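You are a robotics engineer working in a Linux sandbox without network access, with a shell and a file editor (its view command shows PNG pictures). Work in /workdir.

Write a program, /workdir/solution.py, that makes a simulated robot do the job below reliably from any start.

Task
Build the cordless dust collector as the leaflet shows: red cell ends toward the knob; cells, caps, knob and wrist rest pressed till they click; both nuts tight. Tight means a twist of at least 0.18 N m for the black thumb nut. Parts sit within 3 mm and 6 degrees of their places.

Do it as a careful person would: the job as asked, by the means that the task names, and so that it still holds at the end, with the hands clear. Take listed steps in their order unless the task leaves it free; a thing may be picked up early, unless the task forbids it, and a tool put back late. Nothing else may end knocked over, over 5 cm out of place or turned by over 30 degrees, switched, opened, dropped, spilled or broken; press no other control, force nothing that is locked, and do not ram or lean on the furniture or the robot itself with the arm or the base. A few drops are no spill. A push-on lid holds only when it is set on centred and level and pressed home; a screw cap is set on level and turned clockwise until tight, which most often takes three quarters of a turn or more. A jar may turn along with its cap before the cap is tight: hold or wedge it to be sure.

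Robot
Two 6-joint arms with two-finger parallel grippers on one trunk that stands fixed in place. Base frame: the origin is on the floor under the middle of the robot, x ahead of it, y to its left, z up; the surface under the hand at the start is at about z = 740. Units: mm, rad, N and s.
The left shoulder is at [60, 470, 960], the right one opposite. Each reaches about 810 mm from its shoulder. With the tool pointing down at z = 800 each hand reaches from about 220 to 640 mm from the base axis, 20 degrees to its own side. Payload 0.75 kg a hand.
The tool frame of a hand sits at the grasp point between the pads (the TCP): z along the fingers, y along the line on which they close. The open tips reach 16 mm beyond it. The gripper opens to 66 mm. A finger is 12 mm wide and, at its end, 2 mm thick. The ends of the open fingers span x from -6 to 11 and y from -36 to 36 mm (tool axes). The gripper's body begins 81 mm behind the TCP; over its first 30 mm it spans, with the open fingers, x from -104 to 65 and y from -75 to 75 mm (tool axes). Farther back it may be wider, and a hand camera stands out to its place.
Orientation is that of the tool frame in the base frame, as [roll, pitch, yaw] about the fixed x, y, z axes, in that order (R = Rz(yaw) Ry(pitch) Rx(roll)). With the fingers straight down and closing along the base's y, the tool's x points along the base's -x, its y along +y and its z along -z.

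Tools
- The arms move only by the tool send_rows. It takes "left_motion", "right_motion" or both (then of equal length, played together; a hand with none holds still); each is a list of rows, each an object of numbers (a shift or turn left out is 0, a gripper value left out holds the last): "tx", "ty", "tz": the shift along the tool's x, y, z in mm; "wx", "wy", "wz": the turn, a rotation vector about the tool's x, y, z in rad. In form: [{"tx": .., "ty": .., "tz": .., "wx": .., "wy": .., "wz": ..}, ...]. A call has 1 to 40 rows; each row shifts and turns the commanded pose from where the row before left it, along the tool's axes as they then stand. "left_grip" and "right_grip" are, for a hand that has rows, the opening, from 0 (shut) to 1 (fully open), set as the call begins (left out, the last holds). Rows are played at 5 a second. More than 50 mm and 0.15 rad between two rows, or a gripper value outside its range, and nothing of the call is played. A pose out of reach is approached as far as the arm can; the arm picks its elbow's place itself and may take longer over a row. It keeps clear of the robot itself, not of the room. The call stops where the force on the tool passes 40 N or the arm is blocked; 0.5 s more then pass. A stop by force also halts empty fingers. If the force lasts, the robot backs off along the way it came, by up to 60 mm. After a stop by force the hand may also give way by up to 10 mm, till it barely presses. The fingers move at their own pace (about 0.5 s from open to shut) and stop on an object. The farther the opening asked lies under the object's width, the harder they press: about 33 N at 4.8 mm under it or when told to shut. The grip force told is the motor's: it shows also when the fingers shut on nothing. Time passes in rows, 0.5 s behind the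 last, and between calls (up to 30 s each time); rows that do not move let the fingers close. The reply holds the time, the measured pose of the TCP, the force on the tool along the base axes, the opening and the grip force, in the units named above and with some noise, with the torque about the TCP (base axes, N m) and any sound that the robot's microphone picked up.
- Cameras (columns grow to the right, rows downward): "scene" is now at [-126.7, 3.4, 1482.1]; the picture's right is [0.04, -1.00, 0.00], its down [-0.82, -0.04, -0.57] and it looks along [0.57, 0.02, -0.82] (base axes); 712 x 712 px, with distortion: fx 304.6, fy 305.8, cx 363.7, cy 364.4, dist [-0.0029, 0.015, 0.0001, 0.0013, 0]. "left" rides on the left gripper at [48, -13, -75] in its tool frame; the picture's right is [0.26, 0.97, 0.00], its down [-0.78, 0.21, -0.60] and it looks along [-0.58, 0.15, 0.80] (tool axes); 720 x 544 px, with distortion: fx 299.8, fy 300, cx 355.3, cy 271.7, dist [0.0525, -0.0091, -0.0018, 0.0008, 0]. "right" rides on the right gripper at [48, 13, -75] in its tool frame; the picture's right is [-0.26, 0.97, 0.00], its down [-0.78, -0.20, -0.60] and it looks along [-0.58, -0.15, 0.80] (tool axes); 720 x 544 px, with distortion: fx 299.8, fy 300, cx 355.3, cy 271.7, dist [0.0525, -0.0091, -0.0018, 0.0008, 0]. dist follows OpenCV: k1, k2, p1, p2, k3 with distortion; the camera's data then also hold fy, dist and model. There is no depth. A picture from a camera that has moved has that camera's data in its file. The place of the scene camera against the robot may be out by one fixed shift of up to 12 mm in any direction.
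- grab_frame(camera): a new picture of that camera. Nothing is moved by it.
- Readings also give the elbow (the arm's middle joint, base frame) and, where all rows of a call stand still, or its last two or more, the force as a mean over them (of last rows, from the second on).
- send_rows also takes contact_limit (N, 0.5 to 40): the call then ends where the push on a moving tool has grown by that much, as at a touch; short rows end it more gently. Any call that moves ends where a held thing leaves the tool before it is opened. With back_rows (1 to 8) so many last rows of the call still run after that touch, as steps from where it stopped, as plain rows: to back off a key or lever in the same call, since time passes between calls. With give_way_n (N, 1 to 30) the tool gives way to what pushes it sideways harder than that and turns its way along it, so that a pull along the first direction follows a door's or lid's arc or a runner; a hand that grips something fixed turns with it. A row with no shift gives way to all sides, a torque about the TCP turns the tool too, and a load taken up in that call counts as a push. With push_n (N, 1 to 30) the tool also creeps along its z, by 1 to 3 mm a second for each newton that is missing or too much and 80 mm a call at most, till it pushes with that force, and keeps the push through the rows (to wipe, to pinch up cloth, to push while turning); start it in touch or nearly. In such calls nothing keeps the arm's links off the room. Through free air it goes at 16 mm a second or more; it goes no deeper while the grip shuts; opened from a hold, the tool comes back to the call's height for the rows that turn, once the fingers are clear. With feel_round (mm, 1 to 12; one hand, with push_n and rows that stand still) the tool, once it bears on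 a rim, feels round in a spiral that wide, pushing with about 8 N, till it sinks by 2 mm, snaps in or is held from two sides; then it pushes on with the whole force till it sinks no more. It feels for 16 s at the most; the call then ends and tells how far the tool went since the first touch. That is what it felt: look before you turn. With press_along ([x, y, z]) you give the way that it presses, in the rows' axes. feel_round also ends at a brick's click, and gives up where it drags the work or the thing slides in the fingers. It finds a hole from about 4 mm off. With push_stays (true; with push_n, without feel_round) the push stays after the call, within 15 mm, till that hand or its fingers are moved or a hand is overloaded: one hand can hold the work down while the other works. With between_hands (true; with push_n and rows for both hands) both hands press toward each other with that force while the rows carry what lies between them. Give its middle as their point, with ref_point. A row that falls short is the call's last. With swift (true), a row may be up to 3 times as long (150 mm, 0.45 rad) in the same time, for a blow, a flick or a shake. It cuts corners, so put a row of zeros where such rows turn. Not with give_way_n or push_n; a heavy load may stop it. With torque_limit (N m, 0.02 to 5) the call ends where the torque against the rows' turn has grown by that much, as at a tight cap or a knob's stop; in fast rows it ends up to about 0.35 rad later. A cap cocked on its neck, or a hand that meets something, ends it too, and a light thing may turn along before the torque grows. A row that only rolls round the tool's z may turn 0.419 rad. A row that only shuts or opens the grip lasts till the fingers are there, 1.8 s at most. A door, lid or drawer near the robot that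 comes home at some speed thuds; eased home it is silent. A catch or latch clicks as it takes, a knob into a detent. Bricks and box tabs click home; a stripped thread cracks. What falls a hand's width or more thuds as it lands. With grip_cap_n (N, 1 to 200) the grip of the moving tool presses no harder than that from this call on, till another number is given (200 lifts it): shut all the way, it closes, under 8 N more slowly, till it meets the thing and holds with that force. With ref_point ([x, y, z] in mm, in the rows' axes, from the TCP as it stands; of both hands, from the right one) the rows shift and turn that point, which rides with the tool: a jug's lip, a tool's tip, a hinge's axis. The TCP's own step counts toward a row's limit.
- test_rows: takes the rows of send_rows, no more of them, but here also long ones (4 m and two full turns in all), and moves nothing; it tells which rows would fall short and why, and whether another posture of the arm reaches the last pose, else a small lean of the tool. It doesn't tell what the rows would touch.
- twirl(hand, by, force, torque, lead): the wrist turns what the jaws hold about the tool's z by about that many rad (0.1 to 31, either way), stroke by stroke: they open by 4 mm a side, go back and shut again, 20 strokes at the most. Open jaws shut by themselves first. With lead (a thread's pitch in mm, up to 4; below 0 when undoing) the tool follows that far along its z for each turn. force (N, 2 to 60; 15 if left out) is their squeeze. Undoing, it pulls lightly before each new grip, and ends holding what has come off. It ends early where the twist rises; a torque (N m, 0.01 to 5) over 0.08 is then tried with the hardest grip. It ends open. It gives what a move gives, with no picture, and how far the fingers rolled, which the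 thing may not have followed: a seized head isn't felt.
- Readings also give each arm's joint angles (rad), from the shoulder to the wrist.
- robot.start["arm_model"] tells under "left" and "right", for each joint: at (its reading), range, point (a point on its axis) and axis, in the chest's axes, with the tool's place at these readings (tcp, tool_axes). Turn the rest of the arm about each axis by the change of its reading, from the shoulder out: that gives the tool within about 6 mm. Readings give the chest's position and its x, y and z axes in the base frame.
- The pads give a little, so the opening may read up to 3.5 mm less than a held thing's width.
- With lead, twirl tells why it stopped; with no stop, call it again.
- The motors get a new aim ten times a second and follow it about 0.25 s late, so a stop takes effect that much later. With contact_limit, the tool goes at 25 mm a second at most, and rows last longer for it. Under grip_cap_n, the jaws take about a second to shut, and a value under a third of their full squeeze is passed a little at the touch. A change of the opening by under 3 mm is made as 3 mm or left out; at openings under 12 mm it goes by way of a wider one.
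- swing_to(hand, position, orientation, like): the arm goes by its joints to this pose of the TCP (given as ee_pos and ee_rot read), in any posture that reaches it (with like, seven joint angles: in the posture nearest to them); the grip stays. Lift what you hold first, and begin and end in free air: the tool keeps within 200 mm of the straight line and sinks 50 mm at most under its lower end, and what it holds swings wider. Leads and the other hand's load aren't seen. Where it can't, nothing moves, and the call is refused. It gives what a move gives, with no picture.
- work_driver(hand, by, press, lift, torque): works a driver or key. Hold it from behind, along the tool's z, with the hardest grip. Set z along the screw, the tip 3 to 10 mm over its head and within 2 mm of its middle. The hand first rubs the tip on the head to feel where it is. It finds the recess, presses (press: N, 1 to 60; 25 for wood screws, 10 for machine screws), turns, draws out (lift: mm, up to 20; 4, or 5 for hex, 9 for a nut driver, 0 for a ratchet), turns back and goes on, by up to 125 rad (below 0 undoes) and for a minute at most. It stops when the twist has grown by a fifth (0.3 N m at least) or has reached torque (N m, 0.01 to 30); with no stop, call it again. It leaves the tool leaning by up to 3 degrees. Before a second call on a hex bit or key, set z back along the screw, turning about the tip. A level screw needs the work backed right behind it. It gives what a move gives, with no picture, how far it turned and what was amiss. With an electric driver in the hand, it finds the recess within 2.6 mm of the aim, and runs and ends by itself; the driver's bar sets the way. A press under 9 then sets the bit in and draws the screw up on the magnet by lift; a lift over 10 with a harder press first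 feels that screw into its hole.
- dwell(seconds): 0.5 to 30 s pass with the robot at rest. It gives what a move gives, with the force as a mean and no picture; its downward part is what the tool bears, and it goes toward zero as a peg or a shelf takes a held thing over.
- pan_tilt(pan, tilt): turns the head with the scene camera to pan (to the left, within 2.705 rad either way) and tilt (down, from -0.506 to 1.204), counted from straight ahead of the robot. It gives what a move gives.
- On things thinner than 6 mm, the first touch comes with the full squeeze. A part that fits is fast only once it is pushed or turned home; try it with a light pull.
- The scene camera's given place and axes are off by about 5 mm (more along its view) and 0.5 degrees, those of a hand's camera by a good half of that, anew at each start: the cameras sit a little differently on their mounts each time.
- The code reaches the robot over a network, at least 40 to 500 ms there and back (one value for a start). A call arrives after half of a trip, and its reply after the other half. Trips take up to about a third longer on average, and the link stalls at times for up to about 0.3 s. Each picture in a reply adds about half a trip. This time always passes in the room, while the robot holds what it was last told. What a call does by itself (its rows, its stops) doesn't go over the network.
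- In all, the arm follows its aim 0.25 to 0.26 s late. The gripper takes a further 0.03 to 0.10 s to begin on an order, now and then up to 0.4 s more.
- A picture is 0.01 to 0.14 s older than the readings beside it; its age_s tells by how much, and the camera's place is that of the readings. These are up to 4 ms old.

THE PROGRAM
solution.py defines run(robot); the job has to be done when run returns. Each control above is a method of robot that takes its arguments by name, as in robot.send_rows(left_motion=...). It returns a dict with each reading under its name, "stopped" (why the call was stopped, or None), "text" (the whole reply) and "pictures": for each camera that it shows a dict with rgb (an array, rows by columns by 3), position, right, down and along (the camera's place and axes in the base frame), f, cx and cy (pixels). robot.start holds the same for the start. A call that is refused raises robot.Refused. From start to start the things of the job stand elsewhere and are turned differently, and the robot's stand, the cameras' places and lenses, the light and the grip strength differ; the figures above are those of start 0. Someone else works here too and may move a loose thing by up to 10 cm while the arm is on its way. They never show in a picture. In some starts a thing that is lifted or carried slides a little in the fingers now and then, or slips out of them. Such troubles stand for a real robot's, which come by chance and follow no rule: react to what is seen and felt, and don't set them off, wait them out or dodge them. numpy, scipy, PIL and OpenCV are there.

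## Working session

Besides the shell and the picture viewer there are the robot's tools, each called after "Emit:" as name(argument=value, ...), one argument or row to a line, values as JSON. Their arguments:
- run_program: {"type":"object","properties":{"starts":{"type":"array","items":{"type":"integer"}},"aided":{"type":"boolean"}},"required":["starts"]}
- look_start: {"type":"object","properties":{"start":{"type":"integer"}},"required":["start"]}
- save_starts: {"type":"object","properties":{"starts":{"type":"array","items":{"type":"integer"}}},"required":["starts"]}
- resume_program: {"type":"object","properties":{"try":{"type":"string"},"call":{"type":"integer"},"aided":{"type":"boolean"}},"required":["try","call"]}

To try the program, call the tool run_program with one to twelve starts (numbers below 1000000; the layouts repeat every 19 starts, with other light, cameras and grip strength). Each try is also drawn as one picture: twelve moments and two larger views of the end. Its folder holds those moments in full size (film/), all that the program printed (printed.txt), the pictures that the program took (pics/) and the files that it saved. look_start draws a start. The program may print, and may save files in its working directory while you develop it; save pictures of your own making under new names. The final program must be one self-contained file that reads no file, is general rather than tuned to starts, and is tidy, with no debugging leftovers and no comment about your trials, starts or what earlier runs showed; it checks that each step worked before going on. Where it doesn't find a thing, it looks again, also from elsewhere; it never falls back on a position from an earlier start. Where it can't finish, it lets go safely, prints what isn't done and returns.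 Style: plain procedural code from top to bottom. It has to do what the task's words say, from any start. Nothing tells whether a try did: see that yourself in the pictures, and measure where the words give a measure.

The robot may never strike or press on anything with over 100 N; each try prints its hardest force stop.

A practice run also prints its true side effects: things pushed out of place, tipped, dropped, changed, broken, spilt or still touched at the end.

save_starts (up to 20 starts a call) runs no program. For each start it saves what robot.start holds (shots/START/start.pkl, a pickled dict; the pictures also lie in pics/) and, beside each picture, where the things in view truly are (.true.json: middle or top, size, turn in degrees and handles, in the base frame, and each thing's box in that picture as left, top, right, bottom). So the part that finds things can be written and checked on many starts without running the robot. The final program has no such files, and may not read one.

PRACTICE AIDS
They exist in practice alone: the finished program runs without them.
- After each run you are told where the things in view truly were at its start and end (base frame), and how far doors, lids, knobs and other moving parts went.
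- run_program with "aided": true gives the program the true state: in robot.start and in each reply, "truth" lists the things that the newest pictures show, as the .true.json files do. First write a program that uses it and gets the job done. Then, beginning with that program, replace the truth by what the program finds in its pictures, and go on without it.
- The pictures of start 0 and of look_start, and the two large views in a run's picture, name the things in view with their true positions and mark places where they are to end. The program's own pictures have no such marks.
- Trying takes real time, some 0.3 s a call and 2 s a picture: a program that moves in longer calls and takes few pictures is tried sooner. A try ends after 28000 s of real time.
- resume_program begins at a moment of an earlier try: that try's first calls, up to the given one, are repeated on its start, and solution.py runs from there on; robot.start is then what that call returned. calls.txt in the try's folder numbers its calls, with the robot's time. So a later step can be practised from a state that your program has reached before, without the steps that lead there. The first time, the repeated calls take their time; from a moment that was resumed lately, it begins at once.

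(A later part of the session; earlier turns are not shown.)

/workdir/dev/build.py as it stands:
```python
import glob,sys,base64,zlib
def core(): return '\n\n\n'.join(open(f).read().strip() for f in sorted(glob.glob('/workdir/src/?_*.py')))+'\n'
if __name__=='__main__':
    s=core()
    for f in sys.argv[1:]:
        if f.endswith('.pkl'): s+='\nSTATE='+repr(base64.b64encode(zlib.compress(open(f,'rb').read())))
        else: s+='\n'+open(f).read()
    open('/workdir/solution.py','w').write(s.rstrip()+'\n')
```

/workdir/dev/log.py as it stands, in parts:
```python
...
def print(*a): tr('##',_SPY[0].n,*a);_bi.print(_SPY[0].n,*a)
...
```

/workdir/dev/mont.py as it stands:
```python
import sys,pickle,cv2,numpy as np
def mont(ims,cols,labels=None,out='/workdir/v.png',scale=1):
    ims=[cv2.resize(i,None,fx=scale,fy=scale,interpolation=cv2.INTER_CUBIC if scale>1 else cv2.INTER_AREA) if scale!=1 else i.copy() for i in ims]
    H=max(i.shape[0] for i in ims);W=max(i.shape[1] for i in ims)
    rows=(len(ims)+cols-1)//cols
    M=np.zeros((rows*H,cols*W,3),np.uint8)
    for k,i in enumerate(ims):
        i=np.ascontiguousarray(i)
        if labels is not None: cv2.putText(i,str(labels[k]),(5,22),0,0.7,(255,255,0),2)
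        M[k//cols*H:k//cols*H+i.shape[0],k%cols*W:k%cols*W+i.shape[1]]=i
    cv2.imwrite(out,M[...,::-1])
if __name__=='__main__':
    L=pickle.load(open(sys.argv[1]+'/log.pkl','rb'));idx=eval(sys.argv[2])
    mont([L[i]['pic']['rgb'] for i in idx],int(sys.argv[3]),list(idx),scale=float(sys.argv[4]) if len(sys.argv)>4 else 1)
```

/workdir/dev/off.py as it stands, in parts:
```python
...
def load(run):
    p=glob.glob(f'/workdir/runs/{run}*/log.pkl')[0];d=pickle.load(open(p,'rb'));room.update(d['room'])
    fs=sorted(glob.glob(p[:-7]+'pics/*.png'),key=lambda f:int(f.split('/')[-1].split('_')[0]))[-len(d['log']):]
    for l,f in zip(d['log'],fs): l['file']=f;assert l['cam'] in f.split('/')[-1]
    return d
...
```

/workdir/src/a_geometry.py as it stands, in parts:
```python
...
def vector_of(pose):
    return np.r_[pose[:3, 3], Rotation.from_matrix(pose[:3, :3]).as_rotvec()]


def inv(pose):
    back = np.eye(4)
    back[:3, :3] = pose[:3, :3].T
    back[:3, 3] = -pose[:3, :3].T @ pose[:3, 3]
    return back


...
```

View /workdir/v1.png

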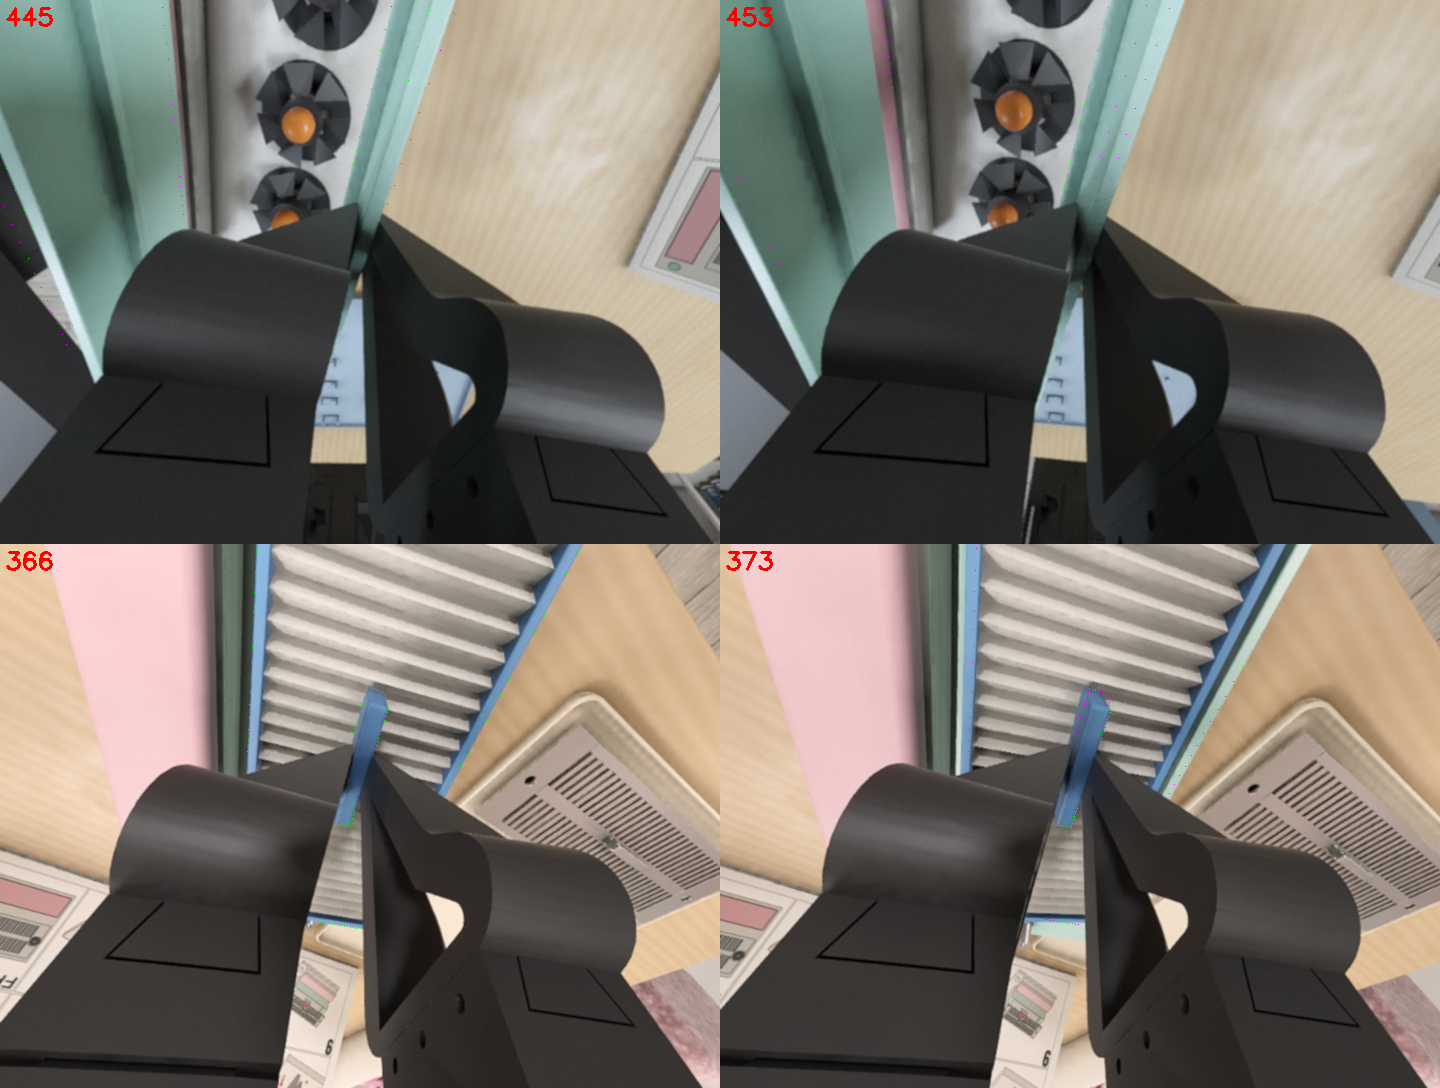

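```bash
cd /workdir && cp -r src src_v35 && cat > dev/t44.py <<'E'
from off import *
for p in sorted(glob.glob('runs/03[45]_start*')):
    d=load(p.split('/')[-1])
    for l in d['log']:
        F=[f for f in l['fits'] if f['kind']=='grille']
        if len(F)>=7 and not any(a['holding'] is not None for a in l['arms'].values()):
            print(p[5:],l['n'],[(round(float(vector_of(inv(F[0]['pose'])@f['pose'])[0])),round(float(f['share']),2)) for f in F])
E
python3 dev/t44.py
```

```text
035_start40 422 [(0, 0.96), (-21, 0.79), (-14, 0.8), (-7, 0.86), (7, 0.89), (14, 0.86), (21, 0.86)]
035_start41 407 [(0, 0.86), (-21, 0.84), (-14, 0.79), (-7, 0.8), (7, 0.96), (14, 0.89), (21, 0.87)]
035_start41 543 [(0, 0.97), (-21, 0.82), (-14, 0.82), (-7, 0.88), (7, 0.9), (14, 0.89), (21, 0.87)]
035_start41 679 [(0, 0.81), (-21, 0.75), (-14, 0.82), (-7, 0.81), (7, 0.86), (14, 0.97), (21, 0.89)]
035_start41 801 [(0, 0.95), (-21, 0.8), (-14, 0.8), (-7, 0.85), (7, 0.88), (14, 0.88), (21, 0.89)]
035_start41 925 [(0, 0.96), (-21, 0.81), (-14, 0.82), (-7, 0.81), (7, 0.9), (14, 0.89), (21, 0.88)]
035_start41 1048 [(0, 0.97), (-21, 0.83), (-14, 0.81), (-7, 0.82), (7, 0.9), (14, 0.88), (21, 0.88)]
035_start41 1169 [(0, 0.95), (-21, 0.79), (-14, 0.79), (-7, 0.8), (7, 0.89), (14, 0.87), (21, 0.87)]
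035_start41 1290 [(0, 0.96), (-21, 0.8), (-14, 0.81), (-7, 0.82), (7, 0.89), (14, 0.87), (21, 0.86)]
035_start43 509 [(0, 0.94), (-21, 0.79), (-14, 0.8), (-7, 0.84), (7, 0.87), (14, 0.86), (21, 0.86)]
035_start43 523 [(0, 0.43), (0, 0.41), (-21, 0.48), (-14, 0.45), (-7, 0.38), (7, 0.41), (14, 0.5), (20, 0.47)]
035_start43 529 [(0, 0.4), (0, 0.45), (-21, 0.44), (-15, 0.47), (-7, 0.44), (7, 0.43), (13, 0.43), (20, 0.42)]
035_start43 535 [(0, 0.35), (0, 0.38), (-21, 0.44), (-14, 0.4), (-7, 0.41), (7, 0.43), (14, 0.34), (21, 0.32)]
035_start43 541 [(0, 0.46), (0, 0.43), (-21, 0.45), (-14, 0.41), (-7, 0.46), (7, 0.46), (14, 0.4), (21, 0.42)]
035_start43 547 [(0, 0.41), (0, 0.44), (-21, 0.4), (-14, 0.42), (-7, 0.47), (7, 0.44), (14, 0.46), (21, 0.43)]
035_start43 553 [(0, 0.43), (0, 0.4), (-21, 0.48), (-13, 0.45), (-7, 0.44), (7, 0.42), (14, 0.4), (21, 0.35)]
035_start43 559 [(0, 0.28), (0, 0.24), (-20, 0.29), (-13, 0.29), (-6, 0.28), (8, 0.26), (15, 0.24), (22, 0.25)]
035_start44 677 [(0, 0.78), (-21, 0.93), (-14, 0.8), (-7, 0.79), (7, 0.81), (14, 0.72), (21, 0.69)]
035_start45 391 [(0, 0.8), (-21, 0.76), (-14, 0.85), (-7, 0.8), (7, 0.85), (14, 0.97), (21, 0.87)]
035_start47 433 [(0, 0.82), (-21, 0.74), (-14, 0.8), (-7, 0.79), (7, 0.84), (14, 0.94), (21, 0.9)]
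035_start48 462 [(0, 0.82), (-21, 0.79), (-14, 0.87), (-7, 0.82), (7, 0.85), (14, 0.96), (21, 0.9)]
035_start50 400 [(0, 0.84), (-21, 0.82), (-14, 0.79), (-7, 0.8), (7, 0.94), (14, 0.88), (21, 0.87)]
035_start51 459 [(0, 0.97), (-21, 0.84), (-14, 0.81), (-7, 0.87), (7, 0.88), (14, 0.88), (21, 0.86)]
```

```bash
cd /workdir && grep -n -B8 -A6 "base is not where" runs/035_start47/trace.txt | cut -c1-190; grep -c "out of reach, appro" runs/03[45]*/trace.txt; grep -h "notice" runs/03[45]*/trace.txt | grep -v housing | grep -v "grille False" | grep -v "knob False"| sort | cut -c1-70 | column -c 200
```

```text
148-PLAN nut cost 1.2 right lean 21 [516.2 -314.7] ->  [-130.5 40.0] call 511 t 890.1
149- grasp 518 [-0.6 -0.9 -0.1 -0.1 0.3 0.1] 24.8
150-  push 5 529 [0.8 0.4 12.8] -> [-1.3 -1.5 6.6] F [1.3 0.5 5.8]
151-  push 4 531 [-1.0 -1.3 6.3] -> [-1.1 -1.4 6.4] F [1.3 -0.2 14.2]
152-STROKE right 21 1.54
153-  base 0.72/116 [-1.4 -5.4 0.2 -0.4 0.1 -0.4]
154- grasp 543 [-0.4 -0.8 -7.9 -0.4 0.5 -0.2] 24.8
155-  stroke 544 h 4.9 0.63/26 turned 1.40 False tq 0.14 moved [-0.1 -5.9 0.5] base [451.3 25.1 158.2]
156:## 549 Trying again: the base is not where it was.
157-TRACED [-1.2 8.0 0.3 0.1 -0.1 -1.3]
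158-STROKE right 21 1.6800000000000002
159-  base 0.80/132 [1.1 -3.5 -1.3 -0.1 -0.2 0.6]
160- grasp 562 [-0.6 0.2 -0.7 0.2 0.1 0.0] 24.8
161-  stroke 563 h 6.3 0.74/34 turned 1.54 False tq 0.15 moved [-0.0 -1.9 -0.2] base [449.8 20.8 157.5]
162- grasp 574 [-0.7 0.0 0.1 -0.2 0.3 0.1] 24.8
runs/034_start39/trace.txt:0
runs/034_start42/trace.txt:0
runs/034_start45/trace.txt:0
runs/034_start49/trace.txt:0
runs/035_start40/trace.txt:0
runs/035_start41/trace.txt:0
runs/035_start43/trace.txt:0
runs/035_start44/trace.txt:0
runs/035_start45/trace.txt:0
runs/035_start46/trace.txt:4
runs/035_start47/trace.txt:0
runs/035_start48/trace.txt:0
runs/035_start49/trace.txt:0
runs/035_start50/trace.txt:0
runs/035_start51/trace.txt:0
runs/035_start55/trace.txt:9bash: column: command not found
```

```bash
cd /workdir; ls; wc -l src/*; cat src/a_geometry.py src/b_arm.py
```

```text
__pycache__
dev
pics
runs
shots
solution.py
src
src_v35
start0
v.png
v1.png
v2.png
v3.png
   80 src/a_geometry.py
  193 src/b_arm.py
  103 src/c_shapes.py
  240 src/d_vision.py
  134 src/e_find.py
  158 src/f_moves.py
  204 src/g_scene.py
  197 src/h_plan.py
  294 src/i_hands.py
   81 src/j_job.py
 1684 total
"""Build the cordless dust collector with two soft arms and their cameras.

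The scene camera finds the parts roughly. Shape models fitted to the hand cameras' pictures place them exactly, on the
table and in the fingers, and pictures of the base calibrate the arms. Poses are 4 x 4 matrices in mm and rad.
"""
import cv2
import numpy as np
from scipy.optimize import least_squares
from scipy.spatial import ConvexHull
from scipy.spatial.transform import Rotation

HANDS = ('left', 'right')
TABLE = 740.0
PI = np.pi


class Trouble(Exception):
    """A step that could not be done."""


# ---------------------------------------------------------------- poses

def at(x=0.0, y=0.0, z=0.0):
    return np.array([[1, 0, 0, x], [0, 1, 0, y], [0, 0, 1, z], [0, 0, 0, 1.0]])


def rx(angle):
    c, s = np.cos(angle), np.sin(angle)
    return np.array([[1, 0, 0, 0], [0, c, -s, 0], [0, s, c, 0], [0, 0, 0, 1.0]])


def ry(angle):
    c, s = np.cos(angle), np.sin(angle)
    return np.array([[c, 0, s, 0], [0, 1, 0, 0], [-s, 0, c, 0], [0, 0, 0, 1.0]])


def rz(angle):
    c, s = np.cos(angle), np.sin(angle)
    return np.array([[c, -s, 0, 0], [s, c, 0, 0], [0, 0, 1, 0], [0, 0, 0, 1.0]])


def pose_of(vector):
    """Pose from a shift and a rotation vector."""
    pose = at(*vector[:3])
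    pose[:3, :3] = cv2.Rodrigues(np.array(vector[3:], float))[0]
    return pose


def vector_of(pose):
    return np.r_[pose[:3, 3], Rotation.from_matrix(pose[:3, :3]).as_rotvec()]


def inv(pose):
    back = np.eye(4)
    back[:3, :3] = pose[:3, :3].T
    back[:3, 3] = -pose[:3, :3].T @ pose[:3, 3]
    return back


def apply(pose, points):
    return np.asarray(points, float) @ pose[:3, :3].T + pose[:3, 3]


def yaw_of(pose):
    return np.arctan2(pose[1, 0], pose[0, 0])


def wrap(angle):
    return (angle + PI) % (2 * PI) - PI


def norm(vectors):
    return np.linalg.norm(vectors, axis=-1)


def apart(a, b):
    """Level distance between two poses."""
    return norm(a[:2, 3] - b[:2, 3])


# ---------------------------------------------------------------- arms

SHOULDER = {'left': np.array([60, 470, 960.0]), 'right': np.array([60, -470, 960.0])}
SIDE = {'left': -1, 'right': 1}
UPPER_ARM, FOREARM, WRIST = (59.55, 0, 300.0), 300.0, 199.8
LOWEST = np.array([-2.9, -1.7, 0.30, -2.0, 0.22, -2.97])
HIGHEST = np.array([2.9, 1.18, 2.9, 2.0, 2.12, 2.97])
STIFFNESS = np.array([43, 265, 227, 10, 37, 10.4])
FULL_OPENING = 66.0

arms = {}


def joint_frames(hand, q):
    s = SIDE[hand]
    frames = [at(*SHOULDER[hand])]
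    for link in (rz(s * q[0]), ry(q[1]) @ at(*UPPER_ARM), ry(q[2]) @ at(z=FOREARM), rz(s * q[3]), ry(q[4]),
                 rz(s * q[5]) @ at(z=WRIST)):
        frames.append(frames[-1] @ link)
    return frames


def forward(hand, q):
    return joint_frames(hand, q)[-1]


def joints_for(hand, pose):
    """Joint angles with the elbow up and the wrist bent down, or None out of reach."""
    x, y, z = pose[:3, 3] - WRIST * pose[:3, 2] - SHOULDER[hand]
    upper, crank = np.hypot(UPPER_ARM[0], UPPER_ARM[2]), np.arctan2(UPPER_ARM[0], UPPER_ARM[2])
    cosine = (x * x + y * y + z * z - upper ** 2 - FOREARM ** 2) / (2 * upper * FOREARM)
    if abs(cosine) > 1:
        return None
    waist, bend = np.arctan2(y, x), np.arccos(cosine)
    lift = np.arctan2(np.hypot(x, y), z) - np.arctan2(FOREARM * np.sin(bend), upper + FOREARM * cosine)
    m = (rz(waist) @ ry(lift + bend)).T[:3, :3] @ pose[:3, :3]
    s = SIDE[hand]
    return np.array([s * waist, lift - crank, bend + crank, s * np.arctan2(m[1, 2], m[0, 2]),
                     np.arccos(np.clip(m[2, 2], -1, 1)), s * np.arctan2(m[2, 1], -m[2, 0])])


def jacobian(hand, q):
    """Motion of the TCP (m, rad) per joint."""
    frames, s = joint_frames(hand, q), SIDE[hand]
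    axes = np.array([s * f[:3, 2] if j in (0, 3, 5) else f[:3, 1] for j, f in enumerate(frames[:6])])
    levers = (frames[6][:3, 3] - np.array([f[:3, 3] for f in frames[:6]])) / 1000
    return np.c_[np.cross(axes, levers), axes].T


def tool(hand, q=None):
    """Where the tool truly is at the present joint readings, or at others."""
    arm = arms[hand]
    return at(*arm['shift']) @ forward(hand, (arm['q'] if q is None else q) + arm['offset'])


def height_over(hand, pose):
    return tool(hand)[2, 3] - pose[2, 3]


def readings_for(hand, pose, limited=True):
    """What the joints read when the tool truly has this pose, or None if the arm cannot take it."""
    q = joints_for(hand, at(*-arms[hand]['shift']) @ pose)
    if q is None:
        return None
    q = q - arms[hand]['offset']
    return q if not limited or np.all((q > LOWEST) & (q < HIGHEST)) else None


def note(reply):
    for hand, arm in arms.items():
        pose = at(*reply[hand + '_ee_pos'])
        pose[:3, :3] = Rotation.from_euler('xyz', reply[hand + '_ee_rot']).as_matrix()
        q = joints_for(hand, pose)
        arm['q'] = np.delete(reply[hand + '_joint angles'], 2) if q is None else q
        arm['opening'] = reply[hand + '_opening']
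        arm['force'] = np.array(reply[hand + '_wrist_force'])
    return reply


def sag(q):
    return np.array([0, 6.0 + 20 * np.sin(q[1] + 0.2), 11, 0, 1, 0]) / 1000


def friction(q):
    """How far each joint's aim has to lead before the joint moves."""
    return np.array([3.0, 7.4 + 8.5 * np.sin(q[1] + 0.2), 7.5, 4.0, 3.8, 6.5]) / 1000


def at_rest(hand):
    """The commanded pose that keeps an arm where it is."""
    arm = arms[hand]
    return forward(hand, arm['q'] - sag(arm['q']) + arm['trim'])


def swing(robot, hand, q):
    """Go through free air by the joints; afterwards the commanded pose is known exactly."""
    arm = arms[hand]
    aim = forward(hand, q - sag(q))
    try:
        note(robot.swing_to(hand=hand, position=aim[:3, 3].tolist(), like=np.insert(q, 2, 0).tolist(),
                            orientation=Rotation.from_matrix(aim[:3, :3]).as_euler('xyz').tolist()))
        arm.update(aim=aim, trim=np.zeros(6), synced=True)
    except robot.Refused:
        arm['aim'] = at_rest(hand)


def play(robot, hand, aims, opening=None, **options):
    """Send commanded poses as rows; returns the last reply."""
    arm = arms[hand]
    rows, last = [], arm['aim']
    for aim in aims:
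        step = vector_of(inv(last) @ aim)
        count = int(max(norm(step[:3]) / 48, norm(step[3:]) / 0.145)) + 1
        start = last
        for i in range(1, count + 1):
            pose = start @ pose_of(step * i / count)
            rows.append(dict(zip(('tx', 'ty', 'tz', 'wx', 'wy', 'wz'), vector_of(inv(last) @ pose).tolist())))
            last = pose
    if opening is not None:
        options[hand + '_grip'] = float(np.clip(opening / FULL_OPENING, 0, 1))
    for i in range(0, len(rows), 40):
        reply = note(robot.send_rows(**{hand + '_motion': rows[i:i + 40]}, **options))
        arm['clicked'] |= 'heard: snap' in reply['text']
        arm['aim'] = last
        if reply['stopped'] or 'push_n' in options:
            arm.update(aim=at_rest(hand), synced=False)
            break
    if arm['holding'] is not None and 'left the tool' in str(reply['stopped']):
        raise Trouble(f'the {arm["holding"]["kind"]} slipped out')
    return reply


def follow(robot, hand, path, opening=None, free=True, **options):
    """Lead the joints along a path, ahead of their sag and friction. In free air, learn from where they stop."""
    arm = arms[hand]
    start, aims = arm['q'], []
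    for before, q in zip([start] + path, path):
        way = np.clip((q - before) / 0.001, -1, 1)
        aims.append(forward(hand, q - sag(q) + friction(q) * way + arm['trim']))
    reply = play(robot, hand, aims, opening, **options)
    if free and not reply['stopped']:
        short = path[-1] - arm['q']
        moved = abs(arm['q'] - start) > 0.0008
        driven = abs(way) > 0.99
        arm['trim'] = np.clip(arm['trim'] + np.where(moved, 0.6 * short, 0.0015 * way) * driven, -0.03, 0.03)
    return reply


def line(hand, goal, step):
    """Joint readings along the straight way to a pose."""
    start = tool(hand)
    change = vector_of(inv(start) @ goal)
    count = int(max(norm(change[:3]) / step, norm(change[3:]) / 0.1)) + 1
    path = [readings_for(hand, start @ pose_of(change * i / count), False) for i in range(1, count + 1)]
    if any(q is None for q in path):
        raise Trouble('a pose is out of reach')
    return list(np.unwrap([arms[hand]['q']] + path, axis=0)[1:])


def glide(robot, hand, goal, step=25.0, **options):
    return follow(robot, hand, line(hand, goal, step), **options)


def settle(robot, hand, goal, within, tries=5):
    """Correct until the TCP is that near its goal sideways; height counts less."""
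    for _ in range(tries):
        if norm((goal[:3, 3] - tool(hand)[:3, 3]) * [1, 1, 0.35]) < within:
            break
        glide(robot, hand, goal)


def pressing(hand, pose, force):
    """Joint angles so far beyond a pose that the arm presses there with about that force, given as a vector."""
    q = line(hand, pose, 100)[-1]
    return q + jacobian(hand, q)[:3].T @ force / STIFFNESS


def push(robot, hand, goal, force):
    return follow(robot, hand, [pressing(hand, goal, [0, 0, -force * share]) for share in (1 / 3, 2 / 3, 1)], free=False)


def sway(robot, hand, goal, turn):
    """Press down, turn to and fro and rock lengthwise, so that the free end of a part passes over what takes it."""
    pad, along = at(*(goal @ PAD)[:3, 3]), goal[:3, 0] * [1, 1, 0]
    return follow(robot, hand, [pressing(hand, pad @ rz(turn * np.sin(3 * t)) @ inv(pad) @ goal, 2.5 * np.sin(t) * along - [0, 0, 5])
                                for t in np.linspace(0, 2 * PI, 39)], free=False)


def fingers(robot, hand, opening=None, **options):
    """Let the arm come to rest where it is, and move the fingers."""
    return play(robot, hand, [at_rest(hand)] * 3, opening, **options)
```

```bash
cd /workdir; cat src/c_shapes.py src/d_vision.py
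```

```text
# ---------------------------------------------------------------- shapes, as sets of convex solids

def solid(points, colour, traced=True):
    """A convex solid; its outline is looked for in pictures if it is traced."""
    points = np.array(points, float)
    hull = ConvexHull(points)
    planes = hull.equations
    face, corner = np.nonzero(hull.neighbors > np.arange(len(planes))[:, None])
    sides = np.stack([planes[face], planes[hull.neighbors[face, corner]]], 1)
    ends = points[np.c_[hull.simplices[face, (corner + 1) % 3], hull.simplices[face, (corner + 2) % 3]]]
    bent = (sides[:, 0, :3] * sides[:, 1, :3]).sum(1) < 0.9999
    centre = (points.min(0) + points.max(0)) / 2
    return dict(planes=np.unique(planes.round(5), axis=0), ends=ends[bent], sides=sides[bent], colour=colour,
                traced=traced, points=points[hull.vertices], centre=centre, radius=norm(points - centre).max())


def block(x, y, levels, colour, traced=True):
    """A solid round (x, y) with rectangular sections, given as (half length, half width, height)."""
    return solid([(x + a * i, y + b * j, z) for a, b, z in levels for i in (-1, 1) for j in (-1, 1)], colour, traced)


def box(x, y, half_x, half_y, low, high, colour, traced=True):
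    return block(x, y, [(half_x, half_y, low), (half_x, half_y, high)], colour, traced)


def rings(x, y, levels, count=32):
    return [(x + r * np.cos(a), y + r * np.sin(a), z) for r, z in levels for a in np.arange(count) * 2 * PI / count]


def drum(x, y, radius, low, high, colour, traced=True):
    return solid(rings(x, y, [(radius, low), (radius, high)], 48 if radius > 20 else 32), colour, traced)


MOTOR_ROW, CELL_ROW, MIDDLE = 40.0, -54.0, -18.0
SHAFTS = [(MIDDLE + 68 * k, MOTOR_ROW) for k in (-1, 0, 1)]
STUDS = [(MIDDLE + 112.5 * k, MOTOR_ROW) for k in (-1, 1)]
BAYS = [(MIDDLE + 74 * k, CELL_ROW) for k in (-1, 0, 1)]
SPINDLE = (126.0, CELL_ROW)
PLATE = 20.0
SLOT_PITCH = 6.98


def base_shape():
    """The origin is the middle of the plate's top, x points to the knob and y to the motors."""
    shape = [block(0, 0, [(145, 90, -3.4), (144, 89, -1), (141.6, 86.6, 0)], 'white'),
             box(0, 0, 145, 90, -PLATE, -3.4, 'white', False), drum(*SPINDLE, 3, 0, 10, 'steel', False)]
    for x, y in SHAFTS:
        shape += [drum(x, y, 30.7, 0, 0.2, 'dark'), drum(x, y, 15.1, 0, 0.9, 'steel'),
                  drum(x, y, 13, 0, 11.5, 'grey', False), drum(x, y, 3, 0, 36, 'grey', False)]
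    for x, y in BAYS:
        shape += [box(x + 12, -73, 3.85, 1.05, 0, 0.1, 'red'), box(x + 12, -73, 1.05, 3.85, 0, 0.1, 'red')]
        for clip in (x - 24, x + 24):
            shape += [box(clip, y, 2.85, 12.23, 0, 3.5, 'dark')]
            shape += [box(clip, y + side, 2.85, 1.31, 0, 12.85, 'dark') for side in (-10.92, 10.92)]
    for k in (-1, 1):
        shape += [box(MIDDLE + 37 * k, CELL_ROW, 2.25, 7.65, 0, 17.6, 'dark'),
                  box(MIDDLE + 114.4 * k, CELL_ROW, 3.9, 24.13, 0, 15.8, 'dark')]
    return shape + [drum(x, y, 2.9, 0, 86.5, 'steel') for x, y in STUDS]


def dome(radius, height, across, up, colour):
    levels = [(radius - across * (1 - np.cos(t)), height - up * (1 - np.sin(t))) for t in np.linspace(0, PI / 2, 6)]
    return [solid(rings(0, 0, [(radius, 0)] + levels, 24), colour)]


def frame(outer_x, outer_y, inner_x, inner_y, low, high, colour):
    return [piece for k in (-0.5, 0.5) for piece in
            (box(0, k * (outer_y + inner_y), outer_x, (outer_y - inner_y) / 2, low, high, colour),
             box(k * (outer_x + inner_x), 0, (outer_x - inner_x) / 2, outer_y, low, high, colour))]


BLADE = [(x, y, z - t) for x, y, z in ((12, 3.76, 8.16), (12, -3.05, -0.6), (29.2, 9.79, 5.66), (29.5, -9.79, 2.74)) for t in (0, 1)]
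CUSHION = [(120 - 6.8 * (1 - np.cos(t)), 27 - 6.8 * (1 - np.cos(t)), 46 - 7.8 * (1 - np.sin(t))) for t in np.linspace(0, PI / 2, 4)]

# A part's origin is the middle of its foot; that of a cell lies on its axis, with x toward the red end.
SHAPES = {
    'base': base_shape(),
    'tray': frame(166.8, 134, 162.8, 130, 0, 12.3, 'face') + [box(0, 0, 165, 132, 0, 4, 'face', False)],
    'rotor': [drum(0, 0, 12.98, 0, 17.9, 'dark'), drum(0, 0, 13, 17.9, 18, 'face'), drum(0, 0, 3.27, 18, 18.05, 'hole')]
             + [solid(apply(rz(k * 2 * PI / 7), BLADE), 'dark') for k in range(7)],
    'cap': dome(8.8, 14, 5.1, 5.05, 'orange'),
    'cell': [solid(apply(ry(PI / 2), rings(0, 0, [(8.2, -32.5), (8.83, -31.8), (8.83, 19.6)])), 'green'),
             solid(apply(ry(PI / 2), rings(0, 0, [(8.83, 19.6), (8.83, 30.1), (8.2, 30.8)])), 'red')],
    'knob': dome(11.9, 19.7, 6.4, 7.0, 'mint'),
    'rest': [box(0, 0, 121.5, 28, 0.5, 34.9, 'grey'), block(0, 0, [(120, 27, 34.9)] + CUSHION, 'pink')],
    'housing': frame(122, 42.3, 103, 38.5, 0.5, 71.9, 'mint') + frame(122, 42.3, 103, 38.5, 71.9, 72, 'face')
               + [piece for k in (-1, 1) for piece in (drum(112.5 * k, 0, 3.65, 72, 72.05, 'hole'), box(0, 36.4 * k, 103, 2.5, 42, 45.5, 'mint'))],
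    'filter': frame(101.2, 37, 96.8, 33.7, 0.8, 11.1, 'blue') + [box(0, 0, 21.6, 2.85, 9, 24, 'blue'), box(0, 0, 100, 35, 1, 8, 'grey', False)],
    'grille': [box(0, 0, 122.3, 42.4, 0, 2.3, 'steel'), box(0, 0, 100, 4.7, 0, 2.5, 'steel'), box(0, 0, 19.3, 2.8, 2.3, 17.3, 'grey')]
              + [box(SLOT_PITCH * k, 0, 1.45, 35.3, 2.3, 2.35, 'dark', k % 4 == 2) for k in range(-14, 15)]
              + [drum(112.5 * k, 0, 3.65, 2.3, 2.35, 'face') for k in (-1, 1)],
    'nut': [drum(0, 0, 12.9, 1.9, 14, 'dark'), drum(0, 0, 3.25, 14, 14.05, 'hole')]}

# A finger in the tool's axes, y counted from its pad.
FINGER_TIP = [(-1.94, 0, 17.29), (7.76, 0, 17.29), (7.76, 2.48, 17.29), (-1.94, 2.48, 17.29)]
FINGER = FINGER_TIP + [(-26.14, 6.67, -50), (17.94, 23.03, -32), (17, 5, -32), (-18, 23, -32)]
FINGER_ROOT = [(x, y, z) for x, z in ((-27, -50), (21, -32), (31, -50), (24, -68), (-27, -68)) for y in (8, 25)]


def finger_points(points, opening, side):
    return (np.array(points, float) + [0, opening / 2, 0]) * [1, side, 1]


# ---------------------------------------------------------------- pictures

# The hand cameras in the tool's axes as drawn; the fingertips in their pictures tell where they truly sit.
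MOUNT = {'left': pose_of([48.1, -12.74, -74.6, -0.5434, -0.4187, 1.2638]),
         'right': pose_of([48.47, 12.92, -74.94, -0.4481, -0.5827, 1.7585])}

# Weights of red, green and blue that come out higher on a colour than on what lies around it.
TINT = {'dark': (-0.33, -0.34, -0.33), 'hole': (-0.33, -0.34, -0.33), 'white': (-1, 0, 1), 'red': (0.8, -0.8, 0),
        'orange': (0.8, 0, -0.8), 'green': (-0.9, 1.5, -0.6), 'mint': (-1.3, 2.3, -1), 'pink': (1.6, -2.4, 0.8),
        'blue': (-1, 0, 1), 'face': (0, 0, 0), 'steel': (0, 0, 0), 'grey': (0, 0, 0)}

things = []


def project(view, points):
    """Pixels of points given in the camera's axes."""
    depth = np.maximum(points[..., 2], 1e-3)
    x, y = points[..., 0] / depth, points[..., 1] / depth
    k1, k2, p1, p2, k3 = view['dist']
    r2 = np.minimum(x * x + y * y, 3.0)
    bulge = 1 + r2 * (k1 + r2 * (k2 + r2 * k3))
    return np.stack([view['f'] * (x * bulge + 2 * p1 * x * y + p2 * (r2 + 2 * x * x)) + view['cx'],
                     view['fy'] * (y * bulge + p1 * (r2 + 2 * y * y) + 2 * p2 * x * y) + view['cy']], -1)


def pixels(view, points):
    return project(view, apply(inv(view['camera']), points))


def sample(image, spots, outside=None):
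    border = dict(borderMode=cv2.BORDER_REPLICATE) if outside is None else dict(borderValue=outside)
    return cv2.remap(image, spots.astype(np.float32), None, cv2.INTER_LINEAR, **border)


def finger_mask(view, mount, opening):
    mask = np.zeros(view['rgb'].shape[:2], np.uint8)
    for side in (-1, 1):
        for piece in (FINGER, FINGER_ROOT):
            points = apply(inv(mount), finger_points(piece, opening, side))
            points = np.vstack([points + (other - points) * t for other in points for t in (0, 0.25, 0.5)])
            spots = project(view, points[points[:, 2] > 3]).clip(-3000, 3000)
            cv2.fillConvexPoly(mask, cv2.convexHull(spots.astype(np.int32)), 1)
    return cv2.dilate(mask, np.ones((9, 9)))


def view_of(picture, hand=None):
    """A picture with its camera's true pose and a mask over the fingers."""
    view = dict(picture, hand=hand, camera=at(*picture['position']))
    u, _, vt = np.linalg.svd(np.array([picture['right'], picture['down'], picture['along']]).T)
    view['camera'][:3, :3] = u @ vt
    view['smooth'] = cv2.GaussianBlur(picture['rgb'].astype(np.float32), (0, 0), 0.6)
    view['mask'] = np.zeros(picture['rgb'].shape[:2], np.uint8)
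    if hand:
        arm = arms[hand]
        read = forward(hand, arm['q'])
        crept = joints_for(hand, at(*(picture['position'] - (read @ MOUNT[hand])[:3, 3])) @ read)
        arm['q'] = arm['q'] if crept is None else crept
        view.update(q=arm['q'], camera=tool(hand) @ arm['mount'], mask=finger_mask(view, arm['mount'], arm['opening']))
    return view


def look(robot, camera):
    return view_of(robot.grab_frame(camera=camera)['pictures'][camera], camera if camera in HANDS else None)


def finger_edges(view, mount):
    """Pixels along three sharp edges of each open finger, and the outward directions there."""
    points, along, signs = [], [], []
    for side in (1, -1):
        corners = finger_points(FINGER, FULL_OPENING, side)
        for a, b, shares, sign in ((0, 4, np.linspace(0.03, 0.9, 14), -1), (0, 1, np.linspace(0.2, 0.8, 6), 1),
                                   (2, 5, np.linspace(0.03, 0.6, 14), 1)):
            points += [corners[a] + (corners[b] - corners[a]) * t for t in shares]
            along += [(corners[b] - corners[a]) * 0.01 * sign * side] * len(shares)
    spots = project(view, apply(inv(mount), points))
    way = project(view, apply(inv(mount), np.add(points, along))) - spots
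    return np.array(points), spots, np.c_[way[:, 1], -way[:, 0]] / norm(way)[:, None]


def find_mount(view, hand):
    """Where a hand's camera sits, from its picture of the open fingers; also the share of edges that agree."""
    light = view['rgb'].max(2).astype(np.float32)
    points, _, outward = finger_edges(view, MOUNT[hand])
    steps = np.arange(-9, 9.1, 0.75)
    shifts = np.array(np.meshgrid(steps, steps, steps)).reshape(3, -1).T
    spots = project(view, apply(inv(MOUNT[hand]), points - shifts[:, None]))
    soft = cv2.GaussianBlur(light, (0, 0), 1.5)
    rise = sample(soft, spots + 4 * outward) - sample(soft, spots - 4 * outward)
    found = np.r_[shifts[rise.clip(0, 60).mean(1).argmax()], 0, 0, 0]

    def mount(v):
        return at(*v[:3]) @ MOUNT[hand] @ pose_of(np.r_[0, 0, 0, v[3:]])

    for width in (10, 6, 4, 3, 2):
        _, spots, outward = finger_edges(view, mount(found))
        steps = np.arange(-width - 1, width + 1.01, 0.25)
        profile = sample(cv2.GaussianBlur(light, (0, 0), 0.7), spots[:, None] + outward[:, None] * steps[:, None])
        rise = profile[:, 8:] - profile[:, :-8]
        edge, clear = spots + outward * steps[4:-4][rise.argmax(1), None], rise.max(1) > 30

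        def errors(v):
            miss = ((finger_edges(view, mount(v))[1] - edge) * outward).sum(1) * clear
            return np.r_[miss, v[:3] / 12, v[3:] / 0.02]

        fitted = least_squares(errors, found, loss='cauchy', f_scale=width / 4, x_scale=[1, 1, 1, 0.01, 0.01, 0.01])
        found = fitted.x
    return mount(found), np.mean(clear & (abs(fitted.fun[:-6]) < 1))


def first_hit(shape, origin, rays):
    """Along each ray, the distance to the nearest solid (in ray lengths) and that solid's number."""
    nearest, which = np.full(len(rays), np.inf), np.full(len(rays), -1)
    units = rays / norm(rays)[:, None]
    for number, piece in enumerate(shape):
        to_centre = piece['centre'] - origin
        near = np.nonzero(to_centre @ to_centre - (units @ to_centre) ** 2 < piece['radius'] ** 2)[0]
        if len(near):
            slope = rays[near] @ piece['planes'][:, :3].T + 1e-12
            cut = -(piece['planes'][:, :3] @ origin + piece['planes'][:, 3]) / slope
            enter, leave = np.where(slope < 0, cut, -np.inf).max(1), np.where(slope > 0, cut, np.inf).min(1)
            hit = (enter < leave) & (enter > 0) & (enter < nearest[near])
            nearest[near[hit]], which[near[hit]] = enter[hit], number
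    return nearest, which


def colour_seen(thing, pose, origin, points):
    """The colour that the model of the scene shows toward each point, and whether it is the thing's own."""
    nearest, colour, own = np.full(len(points), np.inf), np.full(len(points), '', 'U8'), np.zeros(len(points), bool)
    for other, place in [(thing, pose)] + [(t, t['pose']) for t in things if t is not thing and t['pose'] is not None]:
        shape = SHAPES[other['kind']]
        eye = apply(inv(place), origin)
        distance, which = first_hit(shape, eye, apply(inv(place), points) - eye)
        closer = distance < nearest
        nearest[closer], own[closer] = distance[closer], other is thing
        colour[closer] = np.array([piece['colour'] for piece in shape])[which[closer]]
    return colour, own, nearest


def outline(view, thing, pose, gap=5.0, masked=True):
    """Points on the visible outlines of a thing's colours, with their pixels and the outward directions there."""
    to_camera = inv(view['camera']) @ pose
    eye = inv(to_camera)[:3, 3]
    ends, bulge, colour = [], [], []
    for piece in SHAPES[thing['kind']]:
        if piece['traced']:
            facing = piece['sides'][..., :3] @ eye + piece['sides'][..., 3] > 0
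            rim = facing[:, 0] != facing[:, 1]
            ends.append(piece['ends'][rim])
            bulge.append(piece['sides'][rim, :, :3].sum(1))
            colour += [piece['colour']] * rim.sum()
    ends, bulge, colour = np.vstack(ends), np.vstack(bulge), np.array(colour)
    along = ends[:, 1] - ends[:, 0]
    middle = ends.mean(1) - eye
    length = np.minimum(norm(np.cross(along, middle)) / norm(middle) ** 2 * view['f'] / gap, 50)
    marks = np.arange(0.5, length.sum())
    edge = np.searchsorted(np.cumsum(length), marks)
    points = ends[edge, 1] - along[edge] * ((np.cumsum(length)[edge] - marks) / length[edge])[:, None]
    out = np.cross(points - eye, along[edge])
    out *= (np.sign((out * bulge[edge]).sum(1)) * norm(points - eye) / view['f'] / (norm(out) + 1e-9))[:, None]
    local = apply(to_camera, points)
    spots = project(view, local)
    keep = (local[:, 2] > 20) & (norm(local[:, :2]) < 1.7 * local[:, 2])
    if masked and len(spots):
        keep &= sample(view['mask'], spots[None], outside=9)[0] == 0
    points, out, spots, colour, along = points[keep], out[keep], spots[keep], colour[edge][keep], along[edge][keep]
    probes = apply(pose, np.vstack([points - 0.1 * out, points - 1.3 * out, points + 1.3 * out]))
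    seen, own, reach = [np.reshape(a, (3, -1)) for a in colour_seen(thing, pose, view['camera'][:3, 3], probes)]
    keep = own[0] & (reach[0] > 0.93) & (seen[0] == colour) & (seen[1] == colour) & (seen[2] != colour)
    way = project(view, apply(to_camera, points + 0.1 * along / norm(along)[:, None])) - spots
    normal = np.c_[-way[:, 1], way[:, 0]] / (norm(way)[:, None] + 1e-12)
    normal *= np.sign((normal * (project(view, apply(to_camera, points + out)) - spots)).sum(1))[:, None]
    tint = np.array([TINT[c] for c in colour[keep]], np.float32).reshape(-1, 3)
    return dict(points=points[keep], spots=spots[keep], normal=normal[keep], tint=tint, colour=colour[keep])


def contrast(inside, outside, tint):
    """How much more the inside has of a tint than the outside; without a tint, how much they differ at all."""
    change = inside - outside
    tinted = np.where(tint.any(-1), (change * tint).sum(-1), norm(change) * 0.6)
    return tinted / (np.maximum(inside.mean(-1), outside.mean(-1)) + 30)


def scan(view, thing, poses, blur):
    """The one among many poses at which the thing's outline agrees best with the picture."""
    poses = np.array(poses)
    edges = outline(view, thing, poses[len(poses) // 2], gap=8, masked=False)
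    if len(edges['points']) < 6:
        return poses[len(poses) // 2]
    pick = slice(None, None, len(edges['points']) // 300 + 1)
    to_camera = inv(view['camera']) @ poses
    spots = project(view, edges['points'][pick] @ to_camera[:, :3, :3].transpose(0, 2, 1) + to_camera[:, None, :3, 3])
    soft, reach = cv2.GaussianBlur(view['smooth'], (0, 0), blur), edges['normal'][pick] * (1 + blur)
    agree = contrast(sample(soft, spots - reach), sample(soft, spots + reach), edges['tint'][pick]).clip(0, 0.25)
    return poses[(agree * (sample(view['mask'], spots, outside=9) == 0)).sum(1).argmax()]


def find_edges(view, edges, width):
    """How far out along its normal each outline point's edge lies in the picture, and whether there is one."""
    steps = np.arange(-width - 1.5, width + 1.51, 0.5)
    spots = edges['spots'][:, None] + edges['normal'][:, None] * steps[:, None]
    profile = cv2.remap(view['smooth'], spots.astype(np.float32), None, cv2.INTER_CUBIC, borderMode=cv2.BORDER_REPLICATE)
    tint, steps = edges['tint'][:, None], steps[2:-2]
    change = profile[:, :-4] - profile[:, 4:]
    sharp = np.where(tint.any(-1), (change * tint).sum(-1), norm(change))
    strength = contrast(profile[:, :-4], profile[:, 4:], tint)
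    peak = (sharp[:, 1:-1] >= sharp[:, :-2]) & (sharp[:, 1:-1] > sharp[:, 2:])
    peak &= sample(view['mask'], spots[:, 3:-3], outside=9) == 0
    worth = peak * strength[:, 1:-1].clip(0, 0.3) * np.exp(-0.5 * (steps[1:-1] / (1.2 * width)) ** 2)
    row, best = np.arange(len(worth)), worth.argmax(1) + 1
    before, top, after = sharp[row, best - 1], sharp[row, best], sharp[row, best + 1]
    offset = steps[best] + 0.25 * np.clip((before - after) / (before - 2 * top + after - 1e-9), -2, 2)
    return offset, worth.max(1) > 0.045


def fit(view, thing, pose, doubt, widths=(8, 5, 3, 2), axes=np.eye(4)):
    """Refine a pose, doubted by so much along and about some axes on the thing, until its outline lies on the edges.

    Returns the pose with the share and the number of outline points that agree.
    """
    prior, doubt = pose, np.array(doubt, float)
    for width in widths:
        edges = outline(view, thing, pose)
        if len(edges['points']) < 8:
            return dict(pose=prior, share=0.0, count=0)
        offset, clear = find_edges(view, edges, width)
        points, normal = apply(inv(axes), edges['points']), edges['normal']
        target = edges['spots'] + normal * offset[:, None]
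        for _ in range(4):
            to_camera = inv(view['camera']) @ pose @ axes
            nudged = [points] + [points + 0.01 * e for e in np.eye(3)] + [points + 1e-4 * np.cross(e, points) for e in np.eye(3)]
            miss = ((project(view, apply(to_camera, nudged)) - target) * normal).sum(-1)
            slopes = (miss[1:] - miss[0]).T / np.repeat([0.01, 1e-4], 3)
            weight = clear / (1 + (miss[0] / (0.25 * width)) ** 2) / (0.4 * width) ** 2
            firmness = slopes.T @ (slopes * weight[:, None])
            pull = slopes.T @ (weight * miss[0]) + vector_of(inv(prior @ axes) @ pose @ axes) / doubt ** 2
            pose = pose @ axes @ pose_of(-np.linalg.solve(firmness + np.diag(doubt ** -2), pull)) @ inv(axes)
        agree = clear & (abs(miss[0]) < 1.2)
    return dict(pose=pose_of(vector_of(pose)), share=agree.mean(), count=agree.sum())
```

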